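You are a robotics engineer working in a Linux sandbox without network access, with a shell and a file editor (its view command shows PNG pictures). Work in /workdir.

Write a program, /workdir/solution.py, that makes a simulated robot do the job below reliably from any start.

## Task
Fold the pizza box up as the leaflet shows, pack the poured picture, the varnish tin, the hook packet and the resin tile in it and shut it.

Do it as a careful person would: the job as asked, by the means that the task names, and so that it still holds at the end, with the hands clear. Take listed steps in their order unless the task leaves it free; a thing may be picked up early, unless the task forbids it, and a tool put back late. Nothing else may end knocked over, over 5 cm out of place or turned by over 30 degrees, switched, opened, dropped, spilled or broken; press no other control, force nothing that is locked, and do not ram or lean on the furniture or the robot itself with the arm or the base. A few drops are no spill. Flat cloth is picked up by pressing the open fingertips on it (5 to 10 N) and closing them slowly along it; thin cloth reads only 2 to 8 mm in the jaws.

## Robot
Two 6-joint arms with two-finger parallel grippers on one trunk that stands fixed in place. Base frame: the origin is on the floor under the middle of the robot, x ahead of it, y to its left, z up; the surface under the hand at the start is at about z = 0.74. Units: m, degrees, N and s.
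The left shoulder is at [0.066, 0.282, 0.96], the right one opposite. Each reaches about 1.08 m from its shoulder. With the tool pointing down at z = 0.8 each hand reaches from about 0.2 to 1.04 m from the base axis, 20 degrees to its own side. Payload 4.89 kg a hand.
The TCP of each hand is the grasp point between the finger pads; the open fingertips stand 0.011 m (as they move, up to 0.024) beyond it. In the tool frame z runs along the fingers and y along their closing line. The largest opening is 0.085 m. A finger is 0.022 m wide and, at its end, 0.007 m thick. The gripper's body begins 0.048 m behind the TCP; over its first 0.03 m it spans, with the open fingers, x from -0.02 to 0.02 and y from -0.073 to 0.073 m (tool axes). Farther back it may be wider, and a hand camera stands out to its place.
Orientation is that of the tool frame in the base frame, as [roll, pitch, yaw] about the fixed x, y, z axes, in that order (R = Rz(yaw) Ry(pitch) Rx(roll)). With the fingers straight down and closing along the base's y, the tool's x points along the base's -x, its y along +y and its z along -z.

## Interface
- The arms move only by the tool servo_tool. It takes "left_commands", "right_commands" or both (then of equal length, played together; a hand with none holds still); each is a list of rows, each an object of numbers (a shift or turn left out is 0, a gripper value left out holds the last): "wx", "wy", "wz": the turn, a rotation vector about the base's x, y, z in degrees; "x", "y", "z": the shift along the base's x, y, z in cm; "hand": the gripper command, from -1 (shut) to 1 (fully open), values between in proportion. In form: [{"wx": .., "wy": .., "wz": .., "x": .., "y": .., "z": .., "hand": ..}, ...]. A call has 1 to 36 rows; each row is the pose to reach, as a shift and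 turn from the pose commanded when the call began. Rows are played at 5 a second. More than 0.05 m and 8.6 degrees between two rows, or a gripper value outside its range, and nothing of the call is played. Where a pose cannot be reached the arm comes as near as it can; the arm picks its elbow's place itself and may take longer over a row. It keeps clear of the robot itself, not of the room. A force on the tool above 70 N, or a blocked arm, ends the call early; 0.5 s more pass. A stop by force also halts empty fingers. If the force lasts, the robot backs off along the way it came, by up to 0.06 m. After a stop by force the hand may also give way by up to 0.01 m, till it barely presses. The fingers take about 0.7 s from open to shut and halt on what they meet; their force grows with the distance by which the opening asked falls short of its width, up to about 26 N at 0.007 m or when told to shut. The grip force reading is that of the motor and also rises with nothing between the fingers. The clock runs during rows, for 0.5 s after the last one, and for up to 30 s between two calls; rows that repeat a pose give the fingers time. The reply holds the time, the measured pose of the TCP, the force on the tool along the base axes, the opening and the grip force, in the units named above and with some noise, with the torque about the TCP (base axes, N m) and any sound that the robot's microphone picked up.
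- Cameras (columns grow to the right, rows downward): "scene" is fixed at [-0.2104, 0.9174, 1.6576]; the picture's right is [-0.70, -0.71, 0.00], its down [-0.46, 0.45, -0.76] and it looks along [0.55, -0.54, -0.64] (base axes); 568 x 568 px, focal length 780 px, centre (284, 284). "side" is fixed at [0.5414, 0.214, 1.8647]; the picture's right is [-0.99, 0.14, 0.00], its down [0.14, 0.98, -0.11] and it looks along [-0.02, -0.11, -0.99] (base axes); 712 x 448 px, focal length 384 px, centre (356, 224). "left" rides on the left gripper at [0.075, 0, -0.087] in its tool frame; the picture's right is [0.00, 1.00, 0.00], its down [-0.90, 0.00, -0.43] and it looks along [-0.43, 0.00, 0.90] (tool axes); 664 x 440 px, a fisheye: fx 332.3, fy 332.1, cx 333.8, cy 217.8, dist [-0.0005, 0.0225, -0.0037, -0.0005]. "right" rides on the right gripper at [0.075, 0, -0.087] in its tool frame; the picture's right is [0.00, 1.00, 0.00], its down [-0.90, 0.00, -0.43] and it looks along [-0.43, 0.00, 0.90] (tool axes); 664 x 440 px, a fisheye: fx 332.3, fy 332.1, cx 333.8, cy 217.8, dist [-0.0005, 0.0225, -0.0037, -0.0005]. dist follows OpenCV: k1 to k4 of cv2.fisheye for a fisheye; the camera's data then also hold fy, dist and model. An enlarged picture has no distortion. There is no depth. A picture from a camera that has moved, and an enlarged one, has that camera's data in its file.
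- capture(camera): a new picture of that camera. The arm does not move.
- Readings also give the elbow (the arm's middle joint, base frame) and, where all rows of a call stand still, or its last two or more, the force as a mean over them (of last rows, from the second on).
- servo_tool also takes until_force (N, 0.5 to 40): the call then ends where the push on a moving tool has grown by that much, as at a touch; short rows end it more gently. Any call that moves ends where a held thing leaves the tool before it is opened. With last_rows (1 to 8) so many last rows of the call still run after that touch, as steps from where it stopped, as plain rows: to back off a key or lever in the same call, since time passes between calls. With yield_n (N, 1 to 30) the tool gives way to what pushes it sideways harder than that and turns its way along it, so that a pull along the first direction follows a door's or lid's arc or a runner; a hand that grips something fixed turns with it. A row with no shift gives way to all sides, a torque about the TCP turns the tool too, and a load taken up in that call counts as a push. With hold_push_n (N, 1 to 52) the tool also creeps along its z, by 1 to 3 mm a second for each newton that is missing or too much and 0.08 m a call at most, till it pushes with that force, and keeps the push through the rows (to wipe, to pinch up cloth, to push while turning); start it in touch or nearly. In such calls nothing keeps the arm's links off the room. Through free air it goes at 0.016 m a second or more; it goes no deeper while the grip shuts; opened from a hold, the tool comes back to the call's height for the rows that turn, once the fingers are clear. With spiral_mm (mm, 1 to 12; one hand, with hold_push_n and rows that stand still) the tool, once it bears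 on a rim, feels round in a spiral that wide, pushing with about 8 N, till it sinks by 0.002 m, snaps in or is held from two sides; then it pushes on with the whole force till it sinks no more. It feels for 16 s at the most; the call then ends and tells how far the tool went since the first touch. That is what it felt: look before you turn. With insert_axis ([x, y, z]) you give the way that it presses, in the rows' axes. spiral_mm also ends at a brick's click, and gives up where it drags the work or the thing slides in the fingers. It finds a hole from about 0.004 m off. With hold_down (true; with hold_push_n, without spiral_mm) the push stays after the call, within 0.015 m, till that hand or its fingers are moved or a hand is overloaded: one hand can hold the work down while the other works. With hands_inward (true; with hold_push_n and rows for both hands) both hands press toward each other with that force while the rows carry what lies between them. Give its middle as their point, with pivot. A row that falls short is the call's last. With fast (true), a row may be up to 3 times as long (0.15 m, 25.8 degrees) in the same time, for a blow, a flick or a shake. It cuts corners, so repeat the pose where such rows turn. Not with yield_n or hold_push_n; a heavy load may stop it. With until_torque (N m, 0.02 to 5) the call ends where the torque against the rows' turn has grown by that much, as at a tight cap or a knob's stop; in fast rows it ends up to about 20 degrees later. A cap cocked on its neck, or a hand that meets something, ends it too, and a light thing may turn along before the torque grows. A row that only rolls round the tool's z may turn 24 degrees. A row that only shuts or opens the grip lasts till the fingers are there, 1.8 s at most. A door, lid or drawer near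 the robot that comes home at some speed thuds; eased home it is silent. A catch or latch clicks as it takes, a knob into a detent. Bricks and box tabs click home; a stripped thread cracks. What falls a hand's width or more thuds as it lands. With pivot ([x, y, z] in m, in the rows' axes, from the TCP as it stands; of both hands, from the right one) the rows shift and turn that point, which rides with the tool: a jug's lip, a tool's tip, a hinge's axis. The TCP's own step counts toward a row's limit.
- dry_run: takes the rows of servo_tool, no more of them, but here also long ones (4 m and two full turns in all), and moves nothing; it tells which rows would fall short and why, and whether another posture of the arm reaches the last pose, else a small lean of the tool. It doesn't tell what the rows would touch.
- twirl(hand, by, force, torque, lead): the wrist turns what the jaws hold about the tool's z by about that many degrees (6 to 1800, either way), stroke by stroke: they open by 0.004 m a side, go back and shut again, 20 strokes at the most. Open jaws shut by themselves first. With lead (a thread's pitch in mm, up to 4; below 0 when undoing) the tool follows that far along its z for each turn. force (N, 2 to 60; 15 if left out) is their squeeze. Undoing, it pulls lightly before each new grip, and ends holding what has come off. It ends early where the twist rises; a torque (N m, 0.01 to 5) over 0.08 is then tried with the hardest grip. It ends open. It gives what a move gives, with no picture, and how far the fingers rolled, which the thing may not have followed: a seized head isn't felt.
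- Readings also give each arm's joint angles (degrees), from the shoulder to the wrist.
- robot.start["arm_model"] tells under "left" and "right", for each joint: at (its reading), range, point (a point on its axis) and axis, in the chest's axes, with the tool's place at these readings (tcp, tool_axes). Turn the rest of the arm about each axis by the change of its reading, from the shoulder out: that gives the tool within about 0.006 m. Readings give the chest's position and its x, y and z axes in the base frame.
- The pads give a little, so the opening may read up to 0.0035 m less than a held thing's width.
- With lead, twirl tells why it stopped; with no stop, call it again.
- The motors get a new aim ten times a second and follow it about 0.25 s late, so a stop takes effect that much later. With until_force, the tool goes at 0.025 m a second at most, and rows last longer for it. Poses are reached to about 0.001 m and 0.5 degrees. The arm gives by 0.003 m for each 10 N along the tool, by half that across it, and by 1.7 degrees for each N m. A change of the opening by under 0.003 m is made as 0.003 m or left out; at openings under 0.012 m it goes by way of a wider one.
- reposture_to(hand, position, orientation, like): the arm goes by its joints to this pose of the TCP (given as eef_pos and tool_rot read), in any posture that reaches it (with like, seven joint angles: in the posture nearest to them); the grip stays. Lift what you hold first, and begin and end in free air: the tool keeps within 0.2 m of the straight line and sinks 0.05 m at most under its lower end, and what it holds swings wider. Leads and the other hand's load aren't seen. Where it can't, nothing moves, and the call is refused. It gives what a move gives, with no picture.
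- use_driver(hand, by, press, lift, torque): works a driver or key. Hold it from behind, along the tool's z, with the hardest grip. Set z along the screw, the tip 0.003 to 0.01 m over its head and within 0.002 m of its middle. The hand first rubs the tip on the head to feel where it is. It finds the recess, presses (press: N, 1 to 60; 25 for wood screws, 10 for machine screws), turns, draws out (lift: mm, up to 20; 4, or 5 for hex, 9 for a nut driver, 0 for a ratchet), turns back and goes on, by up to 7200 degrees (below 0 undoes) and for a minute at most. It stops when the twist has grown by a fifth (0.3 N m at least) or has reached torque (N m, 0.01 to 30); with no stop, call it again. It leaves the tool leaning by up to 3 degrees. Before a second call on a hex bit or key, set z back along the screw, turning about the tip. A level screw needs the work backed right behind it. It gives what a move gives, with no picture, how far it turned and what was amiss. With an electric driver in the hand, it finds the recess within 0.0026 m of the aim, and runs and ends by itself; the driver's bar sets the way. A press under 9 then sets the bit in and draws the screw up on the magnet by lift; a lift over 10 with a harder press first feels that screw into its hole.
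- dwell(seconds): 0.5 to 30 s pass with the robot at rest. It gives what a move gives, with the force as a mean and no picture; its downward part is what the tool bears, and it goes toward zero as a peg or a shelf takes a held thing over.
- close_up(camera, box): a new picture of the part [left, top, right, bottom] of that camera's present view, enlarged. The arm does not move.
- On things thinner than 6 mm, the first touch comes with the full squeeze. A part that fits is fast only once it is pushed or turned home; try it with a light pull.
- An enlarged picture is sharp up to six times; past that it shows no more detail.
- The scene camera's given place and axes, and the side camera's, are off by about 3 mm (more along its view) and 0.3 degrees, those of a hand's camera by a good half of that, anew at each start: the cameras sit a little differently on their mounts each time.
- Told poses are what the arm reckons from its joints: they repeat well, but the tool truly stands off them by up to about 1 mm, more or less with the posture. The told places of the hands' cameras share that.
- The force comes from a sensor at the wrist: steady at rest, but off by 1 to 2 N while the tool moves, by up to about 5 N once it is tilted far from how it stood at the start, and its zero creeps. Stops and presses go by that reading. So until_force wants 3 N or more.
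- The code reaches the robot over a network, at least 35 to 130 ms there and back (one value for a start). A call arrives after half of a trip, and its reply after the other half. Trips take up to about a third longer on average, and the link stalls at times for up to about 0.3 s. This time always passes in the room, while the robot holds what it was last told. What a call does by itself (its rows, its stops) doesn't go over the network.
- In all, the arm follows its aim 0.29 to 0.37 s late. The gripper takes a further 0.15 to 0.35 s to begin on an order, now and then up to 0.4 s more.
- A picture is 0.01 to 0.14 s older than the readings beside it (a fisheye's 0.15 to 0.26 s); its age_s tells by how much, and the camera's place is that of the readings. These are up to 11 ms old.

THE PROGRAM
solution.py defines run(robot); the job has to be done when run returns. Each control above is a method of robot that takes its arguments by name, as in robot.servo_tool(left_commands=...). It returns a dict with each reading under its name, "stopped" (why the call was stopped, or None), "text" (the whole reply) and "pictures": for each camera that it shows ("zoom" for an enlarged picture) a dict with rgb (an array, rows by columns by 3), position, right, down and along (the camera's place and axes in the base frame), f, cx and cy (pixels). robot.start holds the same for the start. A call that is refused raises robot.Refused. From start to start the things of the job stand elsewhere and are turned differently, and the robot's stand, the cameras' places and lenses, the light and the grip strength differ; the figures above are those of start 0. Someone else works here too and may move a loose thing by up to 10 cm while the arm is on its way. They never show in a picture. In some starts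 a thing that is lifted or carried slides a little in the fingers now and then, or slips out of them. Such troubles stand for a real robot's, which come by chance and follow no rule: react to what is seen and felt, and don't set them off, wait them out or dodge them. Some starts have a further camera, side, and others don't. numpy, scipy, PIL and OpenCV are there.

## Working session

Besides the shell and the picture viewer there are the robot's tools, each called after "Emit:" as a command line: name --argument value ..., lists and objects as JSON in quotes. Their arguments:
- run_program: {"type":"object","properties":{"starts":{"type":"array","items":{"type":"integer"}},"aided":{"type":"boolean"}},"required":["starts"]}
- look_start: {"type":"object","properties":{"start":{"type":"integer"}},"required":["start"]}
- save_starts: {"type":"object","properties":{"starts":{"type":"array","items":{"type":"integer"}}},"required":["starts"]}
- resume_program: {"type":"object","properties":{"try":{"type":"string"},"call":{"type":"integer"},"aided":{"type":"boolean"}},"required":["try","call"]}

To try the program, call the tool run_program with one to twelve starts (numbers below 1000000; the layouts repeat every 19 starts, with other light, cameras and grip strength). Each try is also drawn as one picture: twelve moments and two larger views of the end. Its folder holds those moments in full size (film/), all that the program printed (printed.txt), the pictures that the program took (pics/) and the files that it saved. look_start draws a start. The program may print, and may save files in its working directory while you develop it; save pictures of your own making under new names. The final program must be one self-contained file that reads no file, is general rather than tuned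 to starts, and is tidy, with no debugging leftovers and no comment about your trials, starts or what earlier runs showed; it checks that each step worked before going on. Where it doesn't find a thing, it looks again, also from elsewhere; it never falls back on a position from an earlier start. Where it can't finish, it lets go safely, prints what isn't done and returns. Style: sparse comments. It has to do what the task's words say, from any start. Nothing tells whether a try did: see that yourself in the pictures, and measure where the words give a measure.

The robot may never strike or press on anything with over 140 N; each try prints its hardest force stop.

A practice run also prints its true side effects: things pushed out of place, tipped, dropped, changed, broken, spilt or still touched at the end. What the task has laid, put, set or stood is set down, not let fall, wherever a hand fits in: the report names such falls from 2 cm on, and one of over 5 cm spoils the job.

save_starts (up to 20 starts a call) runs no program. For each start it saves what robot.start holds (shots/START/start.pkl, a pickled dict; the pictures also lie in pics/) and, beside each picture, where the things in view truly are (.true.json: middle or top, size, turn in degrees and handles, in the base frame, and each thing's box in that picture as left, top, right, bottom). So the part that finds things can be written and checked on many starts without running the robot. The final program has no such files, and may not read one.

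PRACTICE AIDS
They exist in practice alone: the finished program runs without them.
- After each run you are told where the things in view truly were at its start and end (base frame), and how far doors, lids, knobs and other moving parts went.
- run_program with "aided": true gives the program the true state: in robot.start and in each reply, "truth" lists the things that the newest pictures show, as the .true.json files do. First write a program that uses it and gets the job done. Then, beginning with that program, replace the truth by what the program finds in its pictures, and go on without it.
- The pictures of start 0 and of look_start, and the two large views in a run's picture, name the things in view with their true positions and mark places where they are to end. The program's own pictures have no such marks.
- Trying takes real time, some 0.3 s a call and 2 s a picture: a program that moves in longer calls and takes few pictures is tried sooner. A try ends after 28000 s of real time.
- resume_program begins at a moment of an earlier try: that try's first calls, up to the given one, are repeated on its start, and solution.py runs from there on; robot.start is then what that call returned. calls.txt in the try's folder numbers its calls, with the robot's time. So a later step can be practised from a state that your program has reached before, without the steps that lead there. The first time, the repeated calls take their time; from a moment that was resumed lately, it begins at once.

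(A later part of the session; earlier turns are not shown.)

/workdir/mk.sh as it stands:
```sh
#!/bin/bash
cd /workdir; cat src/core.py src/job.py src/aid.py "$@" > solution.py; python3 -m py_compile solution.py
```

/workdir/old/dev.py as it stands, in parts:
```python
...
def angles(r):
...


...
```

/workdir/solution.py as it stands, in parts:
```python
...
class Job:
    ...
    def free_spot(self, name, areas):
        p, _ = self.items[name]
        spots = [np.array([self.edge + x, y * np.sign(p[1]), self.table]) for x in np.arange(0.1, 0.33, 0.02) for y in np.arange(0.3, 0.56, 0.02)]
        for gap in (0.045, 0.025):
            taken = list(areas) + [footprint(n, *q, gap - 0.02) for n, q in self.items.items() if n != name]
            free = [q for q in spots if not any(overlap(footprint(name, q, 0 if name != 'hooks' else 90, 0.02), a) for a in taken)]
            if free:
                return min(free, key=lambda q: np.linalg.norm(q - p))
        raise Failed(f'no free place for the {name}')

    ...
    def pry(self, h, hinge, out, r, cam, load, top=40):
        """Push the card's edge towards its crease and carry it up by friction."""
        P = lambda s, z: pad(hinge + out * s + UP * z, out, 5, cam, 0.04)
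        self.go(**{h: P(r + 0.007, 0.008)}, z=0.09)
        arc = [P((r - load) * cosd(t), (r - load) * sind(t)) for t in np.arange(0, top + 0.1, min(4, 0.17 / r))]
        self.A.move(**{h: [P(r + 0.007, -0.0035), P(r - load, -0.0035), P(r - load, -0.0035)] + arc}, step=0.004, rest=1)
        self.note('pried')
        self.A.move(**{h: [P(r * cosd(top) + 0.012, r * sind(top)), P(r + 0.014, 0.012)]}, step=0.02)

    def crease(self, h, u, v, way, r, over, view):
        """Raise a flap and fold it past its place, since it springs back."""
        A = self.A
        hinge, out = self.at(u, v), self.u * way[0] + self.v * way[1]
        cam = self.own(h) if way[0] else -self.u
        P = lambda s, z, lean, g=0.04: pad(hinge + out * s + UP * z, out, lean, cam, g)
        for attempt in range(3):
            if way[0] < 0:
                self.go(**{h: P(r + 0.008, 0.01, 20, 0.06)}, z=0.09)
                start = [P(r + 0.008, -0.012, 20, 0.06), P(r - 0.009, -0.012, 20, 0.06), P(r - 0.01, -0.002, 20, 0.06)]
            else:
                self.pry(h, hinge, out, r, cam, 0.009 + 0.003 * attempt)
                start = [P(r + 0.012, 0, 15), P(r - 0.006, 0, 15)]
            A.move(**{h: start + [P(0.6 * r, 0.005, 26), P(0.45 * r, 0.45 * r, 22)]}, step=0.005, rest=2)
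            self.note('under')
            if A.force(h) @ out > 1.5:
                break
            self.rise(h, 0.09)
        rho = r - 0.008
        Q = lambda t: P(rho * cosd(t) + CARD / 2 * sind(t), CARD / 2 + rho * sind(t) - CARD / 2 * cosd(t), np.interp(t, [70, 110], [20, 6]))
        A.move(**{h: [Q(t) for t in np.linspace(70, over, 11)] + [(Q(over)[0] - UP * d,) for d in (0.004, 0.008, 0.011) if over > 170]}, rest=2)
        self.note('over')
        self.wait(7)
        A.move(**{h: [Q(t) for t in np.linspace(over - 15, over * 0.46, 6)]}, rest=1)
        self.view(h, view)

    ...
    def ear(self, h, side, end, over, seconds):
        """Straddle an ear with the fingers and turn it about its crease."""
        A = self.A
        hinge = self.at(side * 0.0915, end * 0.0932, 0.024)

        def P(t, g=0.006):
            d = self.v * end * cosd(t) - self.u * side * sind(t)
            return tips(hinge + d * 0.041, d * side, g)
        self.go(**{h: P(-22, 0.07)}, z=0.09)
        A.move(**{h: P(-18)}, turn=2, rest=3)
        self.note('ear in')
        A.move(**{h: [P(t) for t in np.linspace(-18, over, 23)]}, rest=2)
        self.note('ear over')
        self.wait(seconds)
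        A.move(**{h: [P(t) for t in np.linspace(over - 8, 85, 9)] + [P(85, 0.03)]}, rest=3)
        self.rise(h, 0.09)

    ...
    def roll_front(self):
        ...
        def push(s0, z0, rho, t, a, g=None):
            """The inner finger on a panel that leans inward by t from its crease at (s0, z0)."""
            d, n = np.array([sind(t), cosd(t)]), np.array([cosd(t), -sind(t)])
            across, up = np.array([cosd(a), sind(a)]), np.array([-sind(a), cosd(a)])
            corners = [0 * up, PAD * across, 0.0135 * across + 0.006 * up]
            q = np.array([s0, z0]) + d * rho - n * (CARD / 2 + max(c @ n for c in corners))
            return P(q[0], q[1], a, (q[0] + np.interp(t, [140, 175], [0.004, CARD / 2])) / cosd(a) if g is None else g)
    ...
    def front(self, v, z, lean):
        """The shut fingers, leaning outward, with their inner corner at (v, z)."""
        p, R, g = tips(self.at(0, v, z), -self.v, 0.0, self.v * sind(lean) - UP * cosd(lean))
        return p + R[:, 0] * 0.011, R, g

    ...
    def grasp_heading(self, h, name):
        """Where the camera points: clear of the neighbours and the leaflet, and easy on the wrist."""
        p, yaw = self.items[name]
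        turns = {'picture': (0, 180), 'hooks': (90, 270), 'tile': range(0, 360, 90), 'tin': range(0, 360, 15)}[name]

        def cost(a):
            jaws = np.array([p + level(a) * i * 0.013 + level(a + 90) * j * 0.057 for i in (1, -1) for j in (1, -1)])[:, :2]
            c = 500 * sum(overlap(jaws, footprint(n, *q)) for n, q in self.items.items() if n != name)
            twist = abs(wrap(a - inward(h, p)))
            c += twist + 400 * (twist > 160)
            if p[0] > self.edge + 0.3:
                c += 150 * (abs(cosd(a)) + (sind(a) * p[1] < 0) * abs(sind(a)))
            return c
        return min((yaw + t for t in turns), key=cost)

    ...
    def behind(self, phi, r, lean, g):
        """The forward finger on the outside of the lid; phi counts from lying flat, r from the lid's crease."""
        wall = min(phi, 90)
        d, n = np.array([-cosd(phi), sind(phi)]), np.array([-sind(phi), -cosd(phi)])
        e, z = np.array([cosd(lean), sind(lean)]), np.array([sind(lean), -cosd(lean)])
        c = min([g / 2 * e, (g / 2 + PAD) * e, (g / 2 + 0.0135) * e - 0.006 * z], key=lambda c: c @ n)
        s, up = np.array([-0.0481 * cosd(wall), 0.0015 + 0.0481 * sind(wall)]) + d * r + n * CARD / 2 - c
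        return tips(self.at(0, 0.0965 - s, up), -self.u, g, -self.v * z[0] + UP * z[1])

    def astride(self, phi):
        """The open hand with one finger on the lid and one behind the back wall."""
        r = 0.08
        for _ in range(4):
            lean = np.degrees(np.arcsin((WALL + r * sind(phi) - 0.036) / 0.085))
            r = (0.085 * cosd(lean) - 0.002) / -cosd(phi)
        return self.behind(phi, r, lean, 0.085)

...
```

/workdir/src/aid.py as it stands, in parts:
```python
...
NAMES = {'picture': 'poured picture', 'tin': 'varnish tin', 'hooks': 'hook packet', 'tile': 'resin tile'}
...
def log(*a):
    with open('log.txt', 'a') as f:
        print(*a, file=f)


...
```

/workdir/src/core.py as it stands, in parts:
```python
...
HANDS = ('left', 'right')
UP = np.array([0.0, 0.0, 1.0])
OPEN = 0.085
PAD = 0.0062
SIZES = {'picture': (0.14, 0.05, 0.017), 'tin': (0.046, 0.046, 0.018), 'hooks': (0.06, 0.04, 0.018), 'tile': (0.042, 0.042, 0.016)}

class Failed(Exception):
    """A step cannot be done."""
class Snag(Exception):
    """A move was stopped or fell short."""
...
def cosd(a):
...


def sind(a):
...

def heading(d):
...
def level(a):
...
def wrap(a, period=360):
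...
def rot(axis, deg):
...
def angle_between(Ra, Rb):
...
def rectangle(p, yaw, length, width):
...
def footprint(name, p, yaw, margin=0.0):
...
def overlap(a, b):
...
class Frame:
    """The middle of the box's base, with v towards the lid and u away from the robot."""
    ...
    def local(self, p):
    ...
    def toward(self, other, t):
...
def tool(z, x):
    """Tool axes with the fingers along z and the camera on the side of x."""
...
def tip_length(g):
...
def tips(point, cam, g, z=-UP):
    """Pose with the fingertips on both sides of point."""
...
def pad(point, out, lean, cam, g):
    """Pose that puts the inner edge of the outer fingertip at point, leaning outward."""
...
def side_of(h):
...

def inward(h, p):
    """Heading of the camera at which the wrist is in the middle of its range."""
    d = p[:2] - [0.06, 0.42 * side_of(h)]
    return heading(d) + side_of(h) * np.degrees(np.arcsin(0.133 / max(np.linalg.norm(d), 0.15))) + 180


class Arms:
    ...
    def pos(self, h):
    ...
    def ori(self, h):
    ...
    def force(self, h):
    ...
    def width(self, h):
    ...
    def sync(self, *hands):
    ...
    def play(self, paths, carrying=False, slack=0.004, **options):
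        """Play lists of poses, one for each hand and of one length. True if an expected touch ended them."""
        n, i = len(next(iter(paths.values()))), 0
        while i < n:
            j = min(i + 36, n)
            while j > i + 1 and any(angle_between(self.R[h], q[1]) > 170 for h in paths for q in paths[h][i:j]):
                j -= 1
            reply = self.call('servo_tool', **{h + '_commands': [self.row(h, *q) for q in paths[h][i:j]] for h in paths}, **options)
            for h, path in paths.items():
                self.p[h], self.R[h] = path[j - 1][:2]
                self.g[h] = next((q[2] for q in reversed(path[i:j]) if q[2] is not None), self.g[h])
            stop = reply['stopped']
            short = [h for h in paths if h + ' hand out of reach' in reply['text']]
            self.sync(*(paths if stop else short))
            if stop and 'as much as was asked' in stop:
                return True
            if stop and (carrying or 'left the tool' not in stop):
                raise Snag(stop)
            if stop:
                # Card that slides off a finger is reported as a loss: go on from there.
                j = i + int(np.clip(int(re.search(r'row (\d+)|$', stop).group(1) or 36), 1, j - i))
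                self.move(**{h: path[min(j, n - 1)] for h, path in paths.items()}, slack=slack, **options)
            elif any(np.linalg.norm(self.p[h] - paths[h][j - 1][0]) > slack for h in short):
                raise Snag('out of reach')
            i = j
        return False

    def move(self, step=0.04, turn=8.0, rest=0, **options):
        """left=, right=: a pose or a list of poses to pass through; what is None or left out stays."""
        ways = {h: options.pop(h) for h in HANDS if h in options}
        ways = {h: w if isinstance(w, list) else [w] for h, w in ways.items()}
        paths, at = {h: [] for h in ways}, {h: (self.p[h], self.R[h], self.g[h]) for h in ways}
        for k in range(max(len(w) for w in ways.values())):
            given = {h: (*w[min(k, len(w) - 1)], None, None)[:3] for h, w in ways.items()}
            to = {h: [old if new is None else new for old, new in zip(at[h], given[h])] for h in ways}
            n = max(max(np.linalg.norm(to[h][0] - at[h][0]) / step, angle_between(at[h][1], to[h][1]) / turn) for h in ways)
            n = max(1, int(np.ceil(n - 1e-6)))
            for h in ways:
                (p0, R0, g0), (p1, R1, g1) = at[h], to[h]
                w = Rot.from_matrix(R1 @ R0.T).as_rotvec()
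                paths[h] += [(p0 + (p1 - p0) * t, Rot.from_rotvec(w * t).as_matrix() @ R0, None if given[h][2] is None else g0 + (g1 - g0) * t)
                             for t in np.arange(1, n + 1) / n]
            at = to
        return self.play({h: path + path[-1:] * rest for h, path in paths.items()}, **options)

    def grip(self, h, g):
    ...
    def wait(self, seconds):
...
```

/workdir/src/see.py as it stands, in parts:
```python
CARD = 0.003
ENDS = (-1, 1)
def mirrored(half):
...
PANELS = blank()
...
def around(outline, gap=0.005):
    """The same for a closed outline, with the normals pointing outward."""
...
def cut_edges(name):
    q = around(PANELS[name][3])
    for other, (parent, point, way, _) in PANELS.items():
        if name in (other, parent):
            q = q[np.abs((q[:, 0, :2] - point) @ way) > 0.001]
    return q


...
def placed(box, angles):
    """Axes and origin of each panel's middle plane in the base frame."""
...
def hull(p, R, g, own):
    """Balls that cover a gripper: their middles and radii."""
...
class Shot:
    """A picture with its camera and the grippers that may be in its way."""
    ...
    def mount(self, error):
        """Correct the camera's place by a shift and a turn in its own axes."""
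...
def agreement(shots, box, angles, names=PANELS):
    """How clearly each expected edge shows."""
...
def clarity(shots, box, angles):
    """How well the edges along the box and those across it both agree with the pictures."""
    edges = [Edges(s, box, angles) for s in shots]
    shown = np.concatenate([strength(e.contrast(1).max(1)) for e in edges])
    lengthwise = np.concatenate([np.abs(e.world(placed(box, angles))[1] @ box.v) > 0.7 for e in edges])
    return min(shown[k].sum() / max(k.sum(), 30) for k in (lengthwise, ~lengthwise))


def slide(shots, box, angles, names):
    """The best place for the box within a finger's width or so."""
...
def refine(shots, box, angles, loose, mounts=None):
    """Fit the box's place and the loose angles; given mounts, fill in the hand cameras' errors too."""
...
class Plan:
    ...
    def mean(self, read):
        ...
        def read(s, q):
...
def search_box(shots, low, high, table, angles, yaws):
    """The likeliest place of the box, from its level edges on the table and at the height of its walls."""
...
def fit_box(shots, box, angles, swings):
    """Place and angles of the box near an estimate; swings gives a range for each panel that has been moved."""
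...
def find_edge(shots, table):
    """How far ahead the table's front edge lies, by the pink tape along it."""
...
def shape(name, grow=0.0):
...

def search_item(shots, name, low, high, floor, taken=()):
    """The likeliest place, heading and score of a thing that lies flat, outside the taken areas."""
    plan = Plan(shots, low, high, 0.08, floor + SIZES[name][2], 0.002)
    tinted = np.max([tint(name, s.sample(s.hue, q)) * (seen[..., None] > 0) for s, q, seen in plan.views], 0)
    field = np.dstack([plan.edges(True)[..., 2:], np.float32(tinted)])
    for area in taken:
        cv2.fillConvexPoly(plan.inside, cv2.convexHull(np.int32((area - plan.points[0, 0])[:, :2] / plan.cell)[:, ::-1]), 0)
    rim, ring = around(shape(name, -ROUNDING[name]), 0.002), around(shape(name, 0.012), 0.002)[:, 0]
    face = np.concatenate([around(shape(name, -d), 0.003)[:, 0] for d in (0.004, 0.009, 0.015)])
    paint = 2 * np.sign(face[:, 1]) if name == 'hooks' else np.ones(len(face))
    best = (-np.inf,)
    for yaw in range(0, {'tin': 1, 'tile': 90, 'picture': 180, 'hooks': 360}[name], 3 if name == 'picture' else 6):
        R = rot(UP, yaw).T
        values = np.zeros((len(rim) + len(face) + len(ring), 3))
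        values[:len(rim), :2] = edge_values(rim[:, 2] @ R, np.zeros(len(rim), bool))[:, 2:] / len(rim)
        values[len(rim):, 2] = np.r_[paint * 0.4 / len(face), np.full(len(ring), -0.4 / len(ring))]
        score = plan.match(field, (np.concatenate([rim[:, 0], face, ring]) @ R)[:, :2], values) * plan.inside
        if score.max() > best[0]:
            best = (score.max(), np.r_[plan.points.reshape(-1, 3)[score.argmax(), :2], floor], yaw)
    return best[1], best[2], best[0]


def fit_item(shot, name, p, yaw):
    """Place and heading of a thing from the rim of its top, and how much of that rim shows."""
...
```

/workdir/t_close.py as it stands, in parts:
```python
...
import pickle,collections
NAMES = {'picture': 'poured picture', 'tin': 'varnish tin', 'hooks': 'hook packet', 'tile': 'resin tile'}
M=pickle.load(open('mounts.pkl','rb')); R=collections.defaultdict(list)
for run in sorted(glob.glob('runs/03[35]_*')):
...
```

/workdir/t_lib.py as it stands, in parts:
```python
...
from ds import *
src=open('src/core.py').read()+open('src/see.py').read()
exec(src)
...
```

```bash
cd /workdir && df -h . | tail -1 && du -sh runs && cp src/core.py old/core_ctx5.py && python3 - <<'E'
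s=open('src/core.py').read()
s=s.replace("self.move(**{h: path[min(j, n - 1)] for h, path in paths.items()}, slack=slack, **options)","self.move({h: path[min(j, n - 1)] for h, path in paths.items()}, slack=slack, **options)")
s=s.replace('''    def move(self, step=0.04, turn=8.0, rest=0, **options):
        """left=, right=: a pose or a list of poses to pass through; what is None or left out stays."""
        ways = {h: options.pop(h) for h in HANDS if h in options}
''','''    def move(self, ways, step=0.04, turn=8.0, rest=0, **options):
        """For each hand a pose or a list of poses to pass through; what is None or left out stays."""
''')
s=s.replace("given = {h: (*w[min(k, len(w) - 1)], None, None)[:3] for h, w in ways.items()}","given = {h: (*w[min(k, len(w) - 1)], None, None, None)[:3] for h, w in ways.items()}")
s=s.replace('''UP = np.array([0.0, 0.0, 1.0])
''','''UP = np.array([0.0, 0.0, 1.0])
BACK = np.array([-1.0, 0.0, 0.0])
''')
s=s.replace('''def inward(h, p):''','''def other(h):
    return 'right' if h == 'left' else 'left'


def inward(h, p):''')
open('src/core.py','w').write(s)
s=open('src/see.py').read()
s=s.replace('''    for other, (parent, point, way, _) in PANELS.items():
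        if name in (other, parent):''','''    for child, (parent, point, way, _) in PANELS.items():
        if name in (child, parent):''')
open('src/see.py','w').write(s)
E
cat > src/bench.py <<'E'


CLEAR = 0.52
OUTLINES = {name: around(panel[3], 0.01)[:, 0] for name, panel in PANELS.items()}


class Bench(Arms):
    """What is known of the table, the box and the things, and the moves that all steps share.

    F is the hand at the front wall's end of the box, L the hand at the lid's end."""

    def __init__(self, robot):
        super().__init__(robot)
        self.table, self.edge, self.box = 0.74, np.inf, None
        self.angles, self.items = {}, {}
        self.mounts = {h: np.zeros(6) for h in HANDS}

    u = property(lambda self: self.box.u)
    v = property(lambda self: self.box.v)
    F = property(lambda self: 'left' if self.v[1] < 0 else 'right')
    L = property(lambda self: other(self.F))

    def at(self, u, v, z=0.0):
        return self.box.at(u, v, z)

    def own(self, h):
        return -self.v if h == self.F else self.v

    def card(self):
        """Points on the outlines of all panels."""
        if self.box is None:
            return np.zeros((0, 3))
        return np.concatenate([OUTLINES[name] @ R.T + o for name, (R, o) in placed(self.box, self.angles).items()])

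    def height(self, a, b):
        """The top of the card near the line from a to b."""
        card, d = self.card(), (b - a)[:2]
        q = card[:, :2] - a[:2]
        t = np.clip(q @ d / max(d @ d, 1e-9), 0, 1)
        return card[np.linalg.norm(q - np.outer(t, d), axis=1) < 0.09, 2].max(initial=self.table)

    def way(self, h, pose, z):
        """Up, over and down, in front of the leaflet, with the camera swinging past the robot's side of the wrist."""
        R, points = self.R[h], np.array([self.p[h], self.p[h], pose[0], pose[0]])
        if np.linalg.norm((points[0] - points[3])[:2]) > 0.05 or angle_between(R, pose[1]) > 30:
            points[1:3, 0] = np.minimum(points[1:3, 0], self.edge + 0.28)
        top = max([self.table + z] + [self.height(a, b) + 0.05 for a, b in zip(points, points[1:])])
        points[:, 2] = np.maximum(points[:, 2], top)
        a, b, c, d = points
        turns = [wrap(heading(r[:, 0]) - inward(h, q)) for q, r in ((b, R), (c, pose[1]))]
        half = tool(R[:, 2] + pose[1][:, 2], level(inward(h, (b + c) / 2) + np.mean(turns)))
        return [(a,), (b,), ((b + c) / 2, half), (c, *pose[1:]), (d,), pose]

    def go(self, poses, z=0.12, rest=1, slack=0.004):
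        self.move({h: self.way(h, pose, z) for h, pose in poses.items()}, rest=rest, slack=1)
        astray = {h: pose for h, pose in poses.items() if np.linalg.norm(self.pos(h) - pose[0]) > 0.0012}
        if astray:
            self.sync(*astray)
            self.move(astray, rest=rest + 1, slack=slack)

    def rise(self, h, z=0.12, **options):
        if self.p[h][2] < self.table + z:
            self.move({h: (np.r_[self.p[h][:2], self.table + z],)}, **options)

    def release(self, h):
        """Lift a hand off what it presses on."""
        if self.pos(h)[2] < self.table + 0.11:
            self.sync(h)
            self.rise(h, rest=2, slack=1)
            self.sync(h)

    def back_off(self, *hands):
        for h in hands:
            self.sync(h)
            if self.g[h] < 0.03:
                self.grip(h, 0.03)
            self.release(h)

    def park(self, h):
        pose = tips(np.array([self.edge + 0.12, 0.4 * side_of(h), self.table + 0.25]), BACK, OPEN)
        if np.linalg.norm(self.p[h] - pose[0]) > 0.01:
            self.go({h: pose}, slack=0.05)

    def until(self, done, act, failure):
        """Repeat an act, which is told how often it has been tried, till it has worked."""
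        for attempt in range(4):
            if done():
                return
            try:
                act(attempt)
            except Snag:
                self.back_off(*HANDS)
        if not done():
            raise Failed(failure)

    # Looking

    def shots(self, *hands):
        poses = {h: (self.pos(h), self.ori(h), self.width(h)) for h in HANDS}
        shots = [Shot(h, self.robot.capture(camera=h)['pictures'][h], poses) for h in hands]
        for s in shots:
            s.mount(self.mounts[s.name])
        return shots

    def look(self, poses):
        self.go(poses, rest=2, slack=1)
        return self.shots(*HANDS)

    def overview(self, x, y=0.27, z=0.33):
        return self.look({h: tips(np.array([x, y * side_of(h), self.table + z]), BACK, OPEN) for h in HANDS})

    def track(self, shots, moved=None):
        """Update the box from pictures; moved gives the lowest, likeliest and highest angle of the panels just worked on."""
        moved = moved or {}
        guess = {**self.angles, **{name: a[1] for name, a in moved.items()}}
        swings = {name: a[::2] for name, a in moved.items()}
        fit = fit_box(shots, self.box, guess, swings)
        if clarity(shots, *fit) < CLEAR:
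            found = search_box(shots, self.box.o - 0.15, self.box.o + 0.15, self.table, guess, self.box.yaw + np.arange(-45, 46, 3))
            fit = fit_box(shots, found, guess, swings)
        if clarity(shots, *fit) < CLEAR:
            return False
        self.box, self.angles = fit
        return True

    def locate(self, shots, moved=None):
        """The same, looking again from higher up if need be. Returns the pictures that showed the box."""
        others = [(0.1, 0.17, 0.22), (0.18, 0.24, 0.3)]
        while not self.track(shots, moved):
            if not others:
                raise Failed('the box cannot be made out')
            for h in HANDS:
                self.release(h)
            x, y, z = others.pop(0)
            shots = self.overview(self.edge + x, y, z)
        return shots

    def above(self, h, v, z=0.13, cam=None):
        return {h: tips(self.at(0, v, z), self.own(h) if cam is None else cam, OPEN)}

    def over_blank(self, turn=0):
        return self.look({h: tips(self.at(-0.015, v, 0.14), rot(UP, turn) @ -self.u, OPEN) for h, v in ((self.F, -0.06), (self.L, 0.24))})

    def others(self, name, margin=0.0):
        return [footprint(n, *q, margin) for n, q in self.items.items() if n != name]

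    def find(self, name, shots=None):
        """Search the whole table for a thing, and check a doubtful find from nearer by."""
        shots = shots or self.overview(self.edge + 0.1) + self.overview(self.edge + 0.27)
        taken = self.others(name, 0.015)
        for _ in range(4):
            p, yaw, score = search_item(shots, name, (self.edge, -0.63), (self.edge + 0.55, 0.63), self.table, taken)
            sure, h = score > 0.75, 'left' if p[1] > 0 else 'right'
            for cam in (BACK, level(90 * side_of(h))):
                if not sure:
                    q = np.array([min(p[0], self.edge + 0.24), p[1], self.table + 0.18])
                    self.go({h: (q, tool(p - q - UP * 0.15, cam), OPEN)}, z=0.18, rest=2, slack=1)
                    near = search_item(self.shots(h), name, p - 0.04, p + 0.04, self.table)
                    if near[2] > 0.6:
                        p, yaw, sure = *near[:2], True
            if sure:
                self.items[name] = (p, yaw)
                return
            taken.append(footprint(name, p, yaw))
        raise Failed(f'the {NAMES[name]} cannot be found')

    def see_item(self, h, name):
        """Update a thing from a close picture. It may lie on the table, in the box or on another thing."""
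        shots, p = self.shots(h), self.items[name][0]
        floor = self.table + CARD * (np.abs(self.box.local(p)[:2]).max() < 0.095)
        for z in (floor, floor + 0.017):
            q, yaw, score = search_item(shots, name, p - 0.12, p + 0.12, z)
            q, yaw, shown = fit_item(shots[0], name, q, yaw)
            if score > 0.55 and shown > 0.45 and (z == floor or any(overlap(footprint(name, q, yaw), a) for a in self.others(name))):
                self.items[name] = (q, yaw)
                return True
        return False

    def survey(self):
        shots = []
        for x in (0.5, 0.62, 0.4):
            shots += self.overview(x)
            edge = find_edge(shots, self.table)
            if edge is not None:
                break
        else:
            raise Failed("the table's edge cannot be found")
        self.edge = edge
        for x, y, z in ((0.27, 0.27, 0.33), (0.15, 0.15, 0.3), (0.2, 0.35, 0.4)):
            shots += self.overview(edge + x, y, z)
            found = search_box(shots, (edge, -0.35), (edge + 0.4, 0.35), self.table, {}, range(0, 360, 3))
            box, _ = fit_box(shots, found, {}, {})
            if clarity(shots, box, {}) > CLEAR:
                break
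        else:
            raise Failed('the box cannot be found')
        self.box = box
        for name in ('picture', 'hooks', 'tile', 'tin'):
            self.find(name, shots)

    def calibrate(self):
        """Feel how high the table is, and learn from the flat blank how the cameras sit."""
        for _ in range(3):
            self.locate(self.over_blank())
            h, pose = self.F, lambda z: tips(self.at(0, 0, z), -self.u, 0.0)
            self.go({h: pose(0.025)})
            if self.move({h: pose(-0.025)}, step=0.003, until_force=5):
                self.table = self.box.o[2] = self.pos(h)[2] - tip_length(0) - CARD + 0.001
            self.release(h)
            shots = self.over_blank(-80) + self.over_blank(0) + self.over_blank(80)
            self.box, _ = refine(shots, slide(shots[:2], self.box, {}, PANELS), {}, [], self.mounts)
            if clarity(shots[-2:], self.box, {}) > CLEAR:
                return
        raise Failed('the blank cannot be measured')
E
cat > src/job.py <<'E'


SPAN = {name: size[name != 'hooks'] for name, size in SIZES.items()}


class Handling(Bench):
    """Picking things up and setting them down."""

    def in_tray(self, p):
        return np.abs(self.box.local(p)[:2]).max() < 0.095

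    def opening(self, name):
        return min(SPAN[name] + (0.012 if self.in_tray(self.items[name][0]) else 0.024), OPEN)

    def grasp_heading(self, h, name):
        """Where the camera points: clear of the neighbours and the leaflet, and easy on the wrist."""
        p, yaw = self.items[name]
        turns = {'picture': (0, 180), 'hooks': (90, 270), 'tile': range(0, 360, 90), 'tin': range(0, 360, 15)}[name]
        card = self.card()
        rims = [around(a[:, :2])[:, 0] + UP * (a[0, 2] + 0.015) for a in self.others(name)]
        obstacles = np.concatenate(rims + [card[card[:, 2] > self.table + 0.01]])

        def cost(a):
            middles, radii = hull(*tips(p + UP * 0.003, level(a), self.opening(name)), False)
            gap = (np.linalg.norm(obstacles[:, None] - middles, axis=-1) - radii).min()
            twist = abs(wrap(a - inward(h, p)))
            c = twist + 1000 * (twist > 160) + 4e4 * max(0.005 - gap, 0)
            if p[0] > self.edge + 0.3:
                c += 150 * (abs(cosd(a)) + (sind(a) * p[1] < 0) * abs(sind(a)))
            return c
        return level(min((yaw + t for t in turns), key=cost))

    def hover(self, h, name, z):
        p = self.items[name][0]
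        z = max(z, self.height(p, p) + 0.015 - p[2])
        self.go({h: tips(p + UP * z, self.grasp_heading(h, name), OPEN)}, z=0.1, rest=2, slack=0.03)
        return self.see_item(h, name)

    def gripping(self, h, name):
        return abs(self.width(h) - SPAN[name]) < 0.0055

    def pick(self, h, name):
        """Close in on a thing till it is seen lying still under the hand, then grasp it."""
        low = False
        for _ in range(7):
            p = self.items[name][0]
            seen = self.hover(h, name, 0.04 if low else 0.11)
            if not seen and not low:
                self.find(name)
                return False
            if seen and low and np.linalg.norm(self.items[name][0] - p) < 0.008:
                break
            low = seen
        else:
            return False
        p, cam, g = self.items[name][0], self.grasp_heading(h, name), self.opening(name)
        grasp = tips(p + UP * 0.003, cam, SPAN[name])[0]
        over = grasp + UP * 0.025 if not self.in_tray(p) else np.r_[grasp[:2], self.p[h][2]]
        self.move({h: (over, tool(-UP, cam), g)}, rest=2)
        if not self.move({h: (grasp,)}, step=0.005, until_force=8):
            self.grip(h, SPAN[name] - 0.008)
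            self.move({h: ()}, rest=1)
            if self.gripping(h, name):
                return True
            self.grip(h, g)
        self.rise(h)
        return False

    def carry(self, h, name, route):
        """Keep low, except over the box."""
        for p, cam in route:
            z = max(self.table + 0.062, self.height(p, p) + 0.05)
            self.move({h: self.way(h, (np.r_[p[:2], z], tool(-UP, cam)), 0.062)}, step=0.03, carrying=True, slack=0.02)
        self.move({h: ()}, rest=2, carrying=True, slack=0.02)

    def slipped(self, h, name, shot):
        """How far the thing has slid along the fingers."""
        p, cam = self.pos(h) - UP * (tip_length(SPAN[name]) + 0.003), self.ori(h)[:, 0]
        q, yaw, score = search_item([shot], name, p - 0.025, p + 0.025, p[2])
        q, yaw, shown = fit_item(shot, name, q, yaw)
        slid = (q - p) @ cam
        return cam * slid * (score > 0.5 and shown > 0.4 and abs(slid) > 0.0025)

    def set_down(self, h, name, spot, cam):
        if not self.gripping(h, name):
            raise Snag('dropped')
        p, R, _ = tips(spot - UP * 0.002, cam, SPAN[name])
        self.move({h: (np.r_[p[:2], self.p[h][2]], R)}, rest=1, carrying=True)
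        self.move({h: (p,)}, step=0.003, until_force=4, carrying=True)
        if self.pos(h)[2] > p[2] + 0.025:
            raise Snag('something is in the way')
        self.grip(h, SPAN[name] + 0.007)
        self.items[name] = (spot, heading(cam) + 90 * (name == 'hooks'))
        self.rise(h, 0.07, step=0.015)

    def transfer(self, name, deliver):
        """Pick a thing up, deliver it and see where it is. True if it was set down as meant."""
        h = 'left' if self.items[name][0][1] > 0 else 'right'
        self.park(other(h))
        if not self.pick(h, name):
            return False
        origin, delivered = (self.items[name][0], self.R[h][:, 0]), True
        try:
            deliver(h, name)
        except Snag:
            delivered = False
            if self.gripping(h, name) and self.g[h] < SPAN[name]:
                self.carry(h, name, [origin])
                self.set_down(h, name, *origin)
            else:
                self.items[name] = (np.r_[self.pos(h)[:2], self.table], self.items[name][1])
        p = self.items[name][0]
        self.go({h: tips(np.r_[p[:2], max(self.table + 0.11, self.height(p, p) + 0.03)], self.R[h][:, 0], OPEN)}, rest=2, slack=1)
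        if not self.see_item(h, name):
            self.find(name)
        return delivered


WALL = 0.0511
INSET = 0.085
HULL = mirrored([(0.0853, -0.2), (0.139, -0.153), (0.139, 0.148), (0.126, 0.3055), (0.0695, 0.367)])
SPOTS = {'picture': (0.0, 0.051), 'tin': (-0.052, -0.024), 'hooks': (0.001, -0.019), 'tile': (0.053, -0.024)}
STANDING = dict.fromkeys(['front', 'top', 'inner', ('side', -1), ('side', 1), ('ear', -1, -1), ('ear', 1, -1)], 90)


class Job(Handling):

    def angle(self, name):
        return self.angles.get(name, 0)

    # Laying the blank square at the table's edge, so that its near flaps overhang

    def work_frame(self):
        side = side_of(self.F)
        low, high = (np.interp(self.edge, [0.48, 0.53, 0.58], y) for y in ([-0.05, -0.02, 0.01], [0.14, 0.1, 0.04]))
        return Frame([self.edge + INSET, np.clip(self.box.o[1] * side, low, high) * side, self.table], -90 * side)

    def notches(self):
        return {self.F: (0.0983, -0.166), self.L: (0.0895, 0.34)}

    def offsets(self):
        return {h: self.at(0, v)[0] - self.edge - INSET for h, (_, v) in self.notches().items()}

    def laid_out(self, within=0.009):
        return max(map(abs, self.offsets().values())) < within and abs(self.work_frame().o[1] - self.box.o[1]) < 0.03

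    def work_area(self):
        goal = self.work_frame()
        swept = [self.box.toward(goal, t).at(u * 1.15, v + np.sign(v) * 0.02) for t in np.linspace(0, 1, 5) for u, v in HULL]
        return [np.array(swept), np.array([goal.at(u, v) for u in (-0.14, 0.195) for v in (-0.24, 0.41)])]

    def in_the_way(self):
        return [name for name, q in self.items.items() if any(overlap(footprint(name, *q), a) for a in self.work_area())]

    def put_aside(self, h, name):
        p, yaw = self.items[name][0], 90 * (name == 'hooks')
        spots = [np.array([self.edge + x, y * side_of(h), self.table]) for x in np.arange(0.1, 0.33, 0.02) for y in np.arange(0.3, 0.56, 0.02)]
        for gap in (0.025, 0.005):
            taken = self.work_area() + self.others(name, gap)
            free = [q for q in spots if not any(overlap(footprint(name, q, yaw, 0.02), a) for a in taken)]
            if free:
                spot = min(free, key=lambda q: np.linalg.norm(q - p))
                self.carry(h, name, [(spot, BACK)])
                return self.set_down(h, name, spot, BACK)
        raise Snag('no free place')

    def nudge(self, h, by):
        """Push one end of the blank away from the edge."""
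        u, v = (-0.1365, 0.25) if h == self.L else (-0.15, -0.07)
        P = lambda gap, z: tips(self.at(u - gap, v, z), -self.u, 0.0)
        self.go({h: P(0.012, 0.02)})
        self.move({h: [P(0.012, -0.006), P(by, -0.006), P(by + 0.005, -0.006)]}, step=0.01)

    def draw(self):
        """Pull the blank along by a fingertip in a notch at each end of its far side."""
        goal, notches = self.work_frame(), self.notches()
        P = lambda h, box, gap, z: tips(box.at(notches[h][0] + gap, notches[h][1], z), -box.u, 0.0)
        self.go({h: P(h, self.box, 0.006, 0.012) for h in HANDS})
        self.move({h: P(h, self.box, 0.006, -0.002) for h in HANDS}, step=0.003, rest=2)
        self.move({h: [P(h, self.box.toward(goal, t), 0, -0.002) for t in np.linspace(0, 1, 6)] for h in HANDS}, step=0.012, rest=2)
        self.move({h: P(h, goal, 0.004, 0.01) for h in HANDS})
        self.box = goal

    def make_room(self):
        for _ in range(3):
            for name in self.in_the_way():
                self.until(lambda: name not in self.in_the_way(), lambda _: self.transfer(name, self.put_aside), f'the {NAMES[name]} stays in the way')

    def lay_out(self):
        def shift(_):
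            if self.in_the_way():
                self.make_room()
                self.locate(self.over_blank())
            off = self.offsets()
            short = [h for h in HANDS if off[h] + 0.25 * off[other(h)] < -0.005 and off[h] < 0]
            try:
                if short:
                    h = min(short, key=off.get)
                    self.nudge(h, 0.75 * off[h])
                else:
                    self.draw()
            except Snag:
                self.back_off(*HANDS)
            self.locate(self.over_blank())
        self.until(self.laid_out, shift, "the blank does not come to the table's edge")
        self.make_room()

    # Folding: one hand presses the box down while the other works on it

    def hold(self, h, u, v, force):
        cam, push = self.own(h), dict(hold_push_n=force, hold_down=True)
        self.go({h: tips(self.at(u, v, 0.009), cam, 0.04)})
        self.move({h: tips(self.at(u, v), cam, 0.04)}, step=0.003)
        self.move({h: ()}, rest=4, **push)
        self.move({h: (self.p[h] + self.force(h) * [1, 1, 0] / 4000,)}, rest=2, **push)

    def secure(self, h, view, u, v, force):
        holder = other(h)

        def held():
            return np.linalg.norm((self.pos(holder) - self.at(u, v))[:2]) < 0.015 and self.force(holder)[2] > 0.6 * force

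        def take_hold(_):
            for k in HANDS:
                self.release(k)
            self.go(self.above(h, *view), slack=1)
            self.hold(holder, u, v, force)
            self.locate(self.shots(*HANDS))
            if not self.angles and not self.laid_out(0.016):
                self.release(holder)
                self.lay_out()
        self.until(held, take_hold, 'the box cannot be held down')

    def fold(self, name, least, h, view, hold, act, moved):
        """Work on a panel till it is seen to stay at the least angle."""
        def attempt(n):
            self.secure(h, view, *hold)
            try:
                act(n)
            except Snag:
                self.back_off(h)
            self.locate(self.look(self.above(h, *view)), moved)
        self.until(lambda: self.angle(name) >= least, attempt, 'a fold does not stay')

    def pry(self, h, hinge, out, r, cam, load, top=40):
        """Push the card's edge towards its crease and carry it up by friction."""
        P = lambda s, z: pad(hinge + out * s + UP * z, out, 5, cam, 0.04)
        self.go({h: P(r + 0.007, 0.008)}, z=0.09)
        arc = [P((r - load) * cosd(t), (r - load) * sind(t)) for t in np.arange(0, top + 0.1, min(4, 0.17 / r))]
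        self.move({h: [P(r + 0.007, -0.0035), P(r - load, -0.0035), P(r - load, -0.0035)] + arc}, step=0.004, rest=1)
        self.move({h: [P(r * cosd(top) + 0.012, r * sind(top)), P(r + 0.014, 0.012)]}, step=0.02)

    def crease(self, h, name, along_crease, r, over, attempt):
        """Raise a flap and fold it past its place, since it springs back."""
        _, point, way, _ = PANELS[name]
        out = self.u * way[0] + self.v * way[1]
        hinge = self.at(*point) + (self.v if way[0] else self.u) * along_crease
        cam = self.own(h) if way[0] else -self.u
        P = lambda s, z, lean: pad(hinge + out * s + UP * z, out, lean, cam, 0.04)
        if (hinge + out * (r - 0.012))[0] < self.edge - 0.008:
            self.go({h: P(r + 0.012, 0.012, 35)}, z=0.1)
            start = [P(r + 0.012, -0.014, 35), P(r - 0.009, -0.014, 35), P(r - 0.012, 0, 35), P(0.6 * r, 0.005, 30)]
        else:
            self.pry(h, hinge, out, r, cam, 0.009 + 0.002 * attempt)
            start = [P(r + 0.012, 0, 15), P(r - 0.006, 0, 15), P(0.6 * r, 0.005, 26)]
        self.move({h: start + [P(0.45 * r, 0.45 * r, 22)]}, step=0.005, rest=2)
        if self.force(h) @ out < 1.5 and self.angle(name) < 30 and attempt % 2 == 0:
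            return
        rho = r - 0.008
        Q = lambda t: P(rho * cosd(t) + CARD / 2 * sind(t), CARD / 2 + rho * sind(t) - CARD / 2 * cosd(t), np.interp(t, [70, 110], [20, 6]))
        press = [(Q(over)[0] - UP * d,) for d in (0.004, 0.008, 0.011) if over > 170]
        self.move({h: [Q(t) for t in np.linspace(70, over, 11)] + press}, rest=2)
        self.wait(7)
        self.move({h: [Q(t) for t in np.linspace(over - 15, over * 0.46, 6)]}, rest=1)

    def fold_sides(self):
        for s in ENDS:
            side = ('side', s)
            self.fold(side, 86, self.F, (-0.08,), (0, 0.065, 50), lambda n: self.crease(self.F, side, -0.05, 0.0475, 174, n),
                      {side: (0, 95, 110), ('ear', s, -1): (-60, -45, 0), ('ear', s, 1): (-60, -45, 0)})

    def turn_ear(self, h, s, end):
        """Straddle an ear with the fingers and turn it about its crease."""
        hinge, now = self.at(s * 0.0915, end * 0.0932, 0.024), self.angle(('ear', s, end))

        def P(t, g=0.006):
            d = self.v * end * cosd(t) - self.u * s * sind(t)
            return tips(hinge + d * 0.041, d * s, g)
        start = max(now, -18)
        self.go({h: P(start - 4, 0.07 if now < 20 else 0.04)}, z=0.09)
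        self.move({h: P(start)}, turn=2, rest=3)
        self.move({h: [P(t) for t in np.linspace(start, 148, 23)]}, rest=2)
        self.wait(6)
        self.move({h: [P(t) for t in np.linspace(140, 85, 9)] + [P(85, 0.03)]}, rest=3)
        self.rise(h, 0.09)

    def fold_ears(self):
        for h, end, view, spot in ((self.F, -1, -0.08, 0.25), (self.L, 1, 0.11, -0.16)):
            for s in (1, -1):
                self.fold(('ear', s, end), 76, h, (view,), (0, spot, 25), lambda _: self.turn_ear(h, s, end),
                          {('side', s): (78, 89, 100), ('ear', s, end): (-50, 86, 100)})

    def raise_front(self, attempt):
        h, out, cam, hinge = self.F, -self.v, -self.u, self.at(0, -0.0965)
        P = lambda s, z, lean: pad(hinge - out * s + UP * z, out, lean, cam, 0.04)
        self.pry(h, hinge, out, 0.1005, cam, 0.0055 + 0.0015 * attempt, 42)
        self.move({h: [P(-0.111, 0, 12), P(-0.095, 0, 12), P(-0.089, 0.012, 30), P(-0.086, 0.022, 40)]}, step=0.005, rest=1)
        self.move({h: [P(-0.080, 0.032, 48), P(-0.047, 0.044, 48)]}, step=0.008, rest=1)
        self.move({h: [P(-0.064 * cosd(t) - 0.0015, 0.064 * sind(t), np.interp(t, [45, 90], [48, 18])) for t in np.linspace(50, 95, 7)]}, rest=1)
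        self.move({h: [P(-0.045, 0.06, 40), P(-0.1, 0.075, 45)]}, rest=1)

    def roll_front(self):
        """Roll the inner wall over the ears with one finger while the other backs the front wall, then pinch them."""
        h, out, cam, hinge = self.F, -self.v, -self.u, self.at(0, -0.0965)

        def P(s, z, a, g):
            return pad(hinge - out * (s - g * cosd(a)) + UP * (z - g * sind(a)), out, a, cam, g)

        def push(s0, z0, rho, t, a, g=None):
            """The inner finger on a panel that leans inward by t from its crease at (s0, z0)."""
            d, n = np.array([sind(t), cosd(t)]), np.array([cosd(t), -sind(t)])
            across, up = np.array([cosd(a), sind(a)]), np.array([-sind(a), cosd(a)])
            corners = [0 * up, PAD * across, 0.0135 * across + 0.006 * up]
            q = np.array([s0, z0]) + d * rho - n * (CARD / 2 + max(c @ n for c in corners))
            return P(q[0], q[1], a, (q[0] + np.interp(t, [140, 175], [0.004, CARD / 2])) / cosd(a) if g is None else g)
        self.go({h: P(-0.105, 0.055, 45, 0.042)}, z=0.13)
        self.move({h: [push(0, 0.0015, 0.08, t, 45, 0.042) for t in np.linspace(-45, 0, 8)]}, step=0.012, rest=1)
        for low, high in ((15, 45), (55, 85)):
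            self.move({h: [push(0.003, 0.0496, 0.032, t, np.interp(t, [15, 85], [45, 25]), 0.042) for t in np.linspace(low, high, 4)]}, rest=1)
        for low, high in ((90, 105), (110, 120), (125, 150)):
            self.move({h: [push(0.0067, 0.0496, np.interp(t, [90, 120, 165], [0.03, 0.032, 0.04]), t, np.interp(t, [90, 160], [25, 0]))
                           for t in np.linspace(low, high, 5)]}, rest=3)
        T = lambda s, z, g: tips(hinge + self.v * (s - g / 2) + UP * z, cam, g)
        self.move({h: [T(0.033, 0.014, 0.036), T(0.033, 0.002, 0.036)]}, step=0.003, rest=2)
        for g in (0.026, 0.02, 0.015, 0.01):
            self.move({h: T(g - 0.0015, 0.003, g)}, step=0.002, rest=4)
        self.grip(h, 0.0)
        self.grip(h, 0.03)

    def seat_front(self, u):
        h, P = self.F, lambda z: tips(self.at(u, -0.0895, z), -self.u, 0.0)
        self.go({h: P(0.058)})
        self.move({h: P(0.051)}, step=0.003)
        self.move({h: ()}, rest=8, hold_push_n=20)
        self.release(h)

    def fold_front(self):
        h, view, hold, clicks = self.F, (-0.1, 0.14, -self.u), (0, 0.055, 35), self.clicks
        loose = {'front': (0, 44, 92), 'top': (-4, 2, 90), 'inner': (-4, 10, 44)}
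        self.fold('front', 25, h, view, hold, self.raise_front, loose)

        def check():
            shots, before = self.look(self.above(h, *view)), self.angles
            self.angles = {**before, **STANDING}
            if not (self.track(shots) and agreement(shots, self.box, self.angles, ['top']).mean() > 0.5):
                self.angles = {**before, 'inner': 0}
                self.locate(shots, loose)

        def roll(_):
            self.secure(h, view, *hold)
            try:
                self.roll_front()
            except Snag:
                self.back_off(h)
            check()
            for u in (0, 0.04, -0.04):
                if self.angle('inner') == 90 and (u == 0 or self.clicks < clicks + 2):
                    self.seat_front(u)
                    check()
        self.until(lambda: self.angle('inner') == 90, roll, 'the front wall does not lock')

    def crease_lid(self):
        for s in ENDS:
            wing = ('wing', s)
            self.fold(wing, 88, self.L, (0.3,), (0, 0.17, 50), lambda n: self.crease(self.L, wing, 0.285, 0.039, 169, n), {wing: (0, 95, 120)})
        self.fold('flap', 45, self.L, (0.33,), (0.04, 0.175, 50), lambda n: self.crease(self.L, 'flap', -0.05, 0.039, 104, n), {'flap': (0, 56, 100)})
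        self.release(self.F)

    # Raising and shutting the lid

    def front(self, v, z, lean):
        """The shut fingers, leaning outward, with their inner corner at (v, z)."""
        p, R, g = tips(self.at(0, v, z), -self.v, 0.0, self.v * sind(lean) - UP * cosd(lean))
        return p + R[:, 0] * 0.011, R, g

    def brace(self):
        """Steady the box by the top of its front wall."""
        self.go({self.F: self.front(-0.125, 0.08, 50)})
        self.move({self.F: self.front(-0.078, 0.08, 50)}, step=0.02)
        self.move({self.F: self.front(-0.080, 0.062, 50)}, step=0.003, rest=2)

    def view_tray(self, moved=None):
        self.park(self.L)
        return self.locate(self.look(self.above(self.F, -0.03, 0.15)), moved)

    def lift_lid(self):
        """Take the lid by its flap and swing it upright, which creases the back wall."""
        h = self.L

        def P(t, g=0.0):
            lean = min(t - 30, 45)
            flap = self.v * cosd(t + 60) + UP * sind(t + 60)
            point = self.at(0, 0.0965 + 0.2312 * cosd(t), 0.0015 + 0.2312 * sind(t)) + flap * 0.02
            return tips(point, -self.u, g, self.v * sind(lean) - UP * cosd(lean))
        self.brace()
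        start = self.angle('back') + 0.8 * self.angle('lid')
        p, R, g = P(start, 0.04)
        self.go({h: (p - R[:, 2] * 0.04, R, g)}, z=0.09)
        self.move({h: (p,)}, step=0.02, rest=1)
        self.grip(h, 0.0)
        if self.width(h) > 0.001:
            self.move({h: [P(t) for t in np.linspace(start, 88, 14)]}, rest=2)
            self.wait(6)
            self.move({h: [P(t) for t in np.linspace(80, 38, 6)]}, rest=2)
        self.grip(h, 0.04)
        self.move({h: (self.p[h] - self.R[h][:, 2] * 0.07,)})

    def raise_lid(self):
        def attempt(_):
            self.locate(self.look(self.above(self.F, -0.05)))
            try:
                self.lift_lid()
            except Snag:
                self.back_off(*HANDS)
            self.rise(self.L, 0.25, slack=1)
            self.view_tray({'back': (0, 31, 60), 'lid': (-4, 3, 30)})
        self.until(lambda: self.angle('back') >= 18, attempt, 'the lid does not come up')

    def behind(self, phi, r, lean, g):
        """The forward finger on the outside of the lid; phi counts from lying flat, r from the lid's crease."""
        wall = min(phi, 90)
        d, n = np.array([-cosd(phi), sind(phi)]), np.array([-sind(phi), -cosd(phi)])
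        e, z = np.array([cosd(lean), sind(lean)]), np.array([sind(lean), -cosd(lean)])
        c = min([g / 2 * e, (g / 2 + PAD) * e, (g / 2 + 0.0135) * e - 0.006 * z], key=lambda c: c @ n)
        s, up = np.array([-0.0481 * cosd(wall), 0.0015 + 0.0481 * sind(wall)]) + d * r + n * CARD / 2 - c
        return tips(self.at(0, 0.0965 - s, up), -self.u, g, -self.v * z[0] + UP * z[1])

    def astride(self, phi):
        """The open hand with one finger on the lid and one behind the back wall."""
        r = 0.08
        for _ in range(4):
            lean = np.degrees(np.arcsin((WALL + r * sind(phi) - 0.036) / OPEN))
            r = (OPEN * cosd(lean) - 0.002) / -cosd(phi)
        return self.behind(phi, r, lean, OPEN)

    def lower_lid(self):
        """One hand brings the lid over and down while the other tucks its flap in and presses it home."""
        F, L, B = self.F, self.L, self.behind
        self.brace()
        self.go({L: tips(self.at(0, 0.37, 0.03), -self.u, 0.0, -self.v * sind(60) - UP * cosd(60))}, z=0.2)
        self.move({L: [B(phi, 0.165, np.interp(phi, [60, 130], [60, 45]), 0.0) for phi in np.linspace(15, 135, 13)]}, rest=1)
        self.move({L: [B(140, 0.12, 40, 0.04), B(145, 0.085, 38, OPEN), B(150, 0.08, 34, OPEN)]}, step=0.015, rest=1)
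        self.move({F: [(self.p[F] + UP * 0.008,), self.front(-0.125, 0.078, 50), self.front(-0.125, 0.075, 25)]}, step=0.02)
        self.move({L: [self.astride(160), self.astride(165)]}, step=0.01, rest=2)
        self.move({F: self.front(-0.081, 0.074, 25)}, step=0.005, rest=2)
        for phi, z in ((168, 0.066), (171.5, 0.06), (176, 0.059)):
            self.move({F: self.front(-0.082, z, 25), L: self.astride(phi)}, step=0.003, rest=2)
        self.move({F: [self.front(-0.1, 0.065, 25), self.front(-0.1, 0.1, 25), self.front(-0.06, 0.1, 10)]}, step=0.015, rest=1)
        self.move({F: self.front(-0.06, 0.054, 10)}, step=0.003, rest=2, until_force=15)
        self.move({L: (self.p[L] + UP * 0.1 + self.v * 0.03,)}, step=0.01)
        self.wait(6)
        self.move({F: (self.p[F] + UP * 0.1,)}, step=0.01)

    def shut(self):
        def attempt(_):
            self.view_tray()
            try:
                self.lower_lid()
            except Snag:
                self.back_off(*HANDS)
            for h in HANDS:
                self.rise(h, 0.25, slack=1)
            self.park(self.L)
            self.wait(4)
            shots = self.look(self.above(self.F, -0.05, 0.23))
            self.angles['flap'] = 87
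            self.locate(shots, {'lid': (0, 92, 96), 'back': (20, 88, 92)})
        self.until(lambda: self.angle('back') >= 80 and self.angle('back') + self.angle('lid') >= 176, attempt, 'the lid does not stay shut')
        self.park(self.F)

    # Packing

    def inside(self, name, p, yaw):
        u, v, _ = self.box.local(shaped(name, p, yaw)).T
        return np.abs(u).max() < 0.083 and v.min() > -0.081 and v.max() < 0.089

    def tray_spot(self, name):
        """The thing's own place in the box, or the nearest that leaves room for it and the fingers."""
        along_u = heading(self.u)
        yaw, taken = along_u + 90 * (name == 'hooks'), [shaped(n, *q) for n, q in self.items.items() if n != name]
        for du, dv in sorted(np.mgrid[-0.11:0.11:45j, -0.11:0.11:45j].reshape(2, -1).T, key=np.linalg.norm):
            p = self.at(SPOTS[name][0] + du, SPOTS[name][1] + dv, CARD)
            needs = footprint(name, p, yaw, 0.003), rectangle(p, along_u, 0.024, SPAN[name] + 0.022)
            if self.inside(name, p, yaw) and self.box.local(needs[1])[:, 1].min() > -0.082 and not any(overlap(a, b) for a in needs for b in taken):
                return p
        raise Snag('no room in the box')

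    def put_in(self, h, name):
        u, v, _ = self.box.local(self.items[name][0])
        route = []
        if v > 0.15:
            route = [(self.at(0.185, v), self.v), (self.at(0.185, 0.03), self.v)]
        elif np.hypot(u, v) > 0.26:
            route = [(self.at(*np.array([min(u, 0.185), v]) * 0.23 / np.hypot(min(u, 0.185), v)), self.R[h][:, 0])]
        self.carry(h, name, route + [(self.tray_spot(name), -self.u)])
        shots = self.shots(*HANDS)
        self.track(shots)
        self.set_down(h, name, self.tray_spot(name) - self.slipped(h, name, shots[HANDS.index(h)]), -self.u)

    def pack(self):
        for name in SIZES:
            settled = False

            def attempt(n):
                nonlocal settled
                settled = self.transfer(name, self.put_in) or n > 1
            self.until(lambda: settled and self.inside(name, *self.items[name]), attempt, f'the {NAMES[name]} is not in the box')


def run(robot):
    job = Job(robot)
    steps = [('find the box and the things', job.survey), ('measure the blank', job.calibrate), ('lay the blank out', job.lay_out),
             ('fold the sides', job.fold_sides), ('fold the ears', job.fold_ears), ('lock the front wall', job.fold_front),
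             ('fold the wings and the flap', job.crease_lid), ('raise the lid', job.raise_lid), ('pack the things', job.pack), ('shut the box', job.shut)]
    for i, (_, step) in enumerate(steps):
        try:
            step()
        except (Failed, Snag, robot.Refused) as error:
            print(f'Stopped: {error}. Not done: ' + ', '.join(what for what, _ in steps[i:]) + '.')
            try:
                job.back_off(*HANDS)
            except (Snag, robot.Refused):
                print('A hand could not be lifted clear.')
            return
    print('The box is folded, packed and shut.')
E
python3 - <<'E'
s=open('/workdir/src/core.py').read()
s=s.replace('''SIZES = {''','''NAMES = {'picture': 'poured picture', 'tin': 'varnish tin', 'hooks': 'hook packet', 'tile': 'resin tile'}
SIZES = {''',1)
open('/workdir/src/core.py','w').write(s)
s=open('/workdir/src/see.py').read()
s=s.replace('''def search_item(''','''def shaped(name, p, yaw):
    return p + np.array(shape(name)) @ rot(UP, yaw).T[:2]


def search_item(''',1)
open('/workdir/src/see.py','w').write(s)
E
```

```text
/dev/vda        252G  2.7G   79G   4% /
1.2G	runs
```

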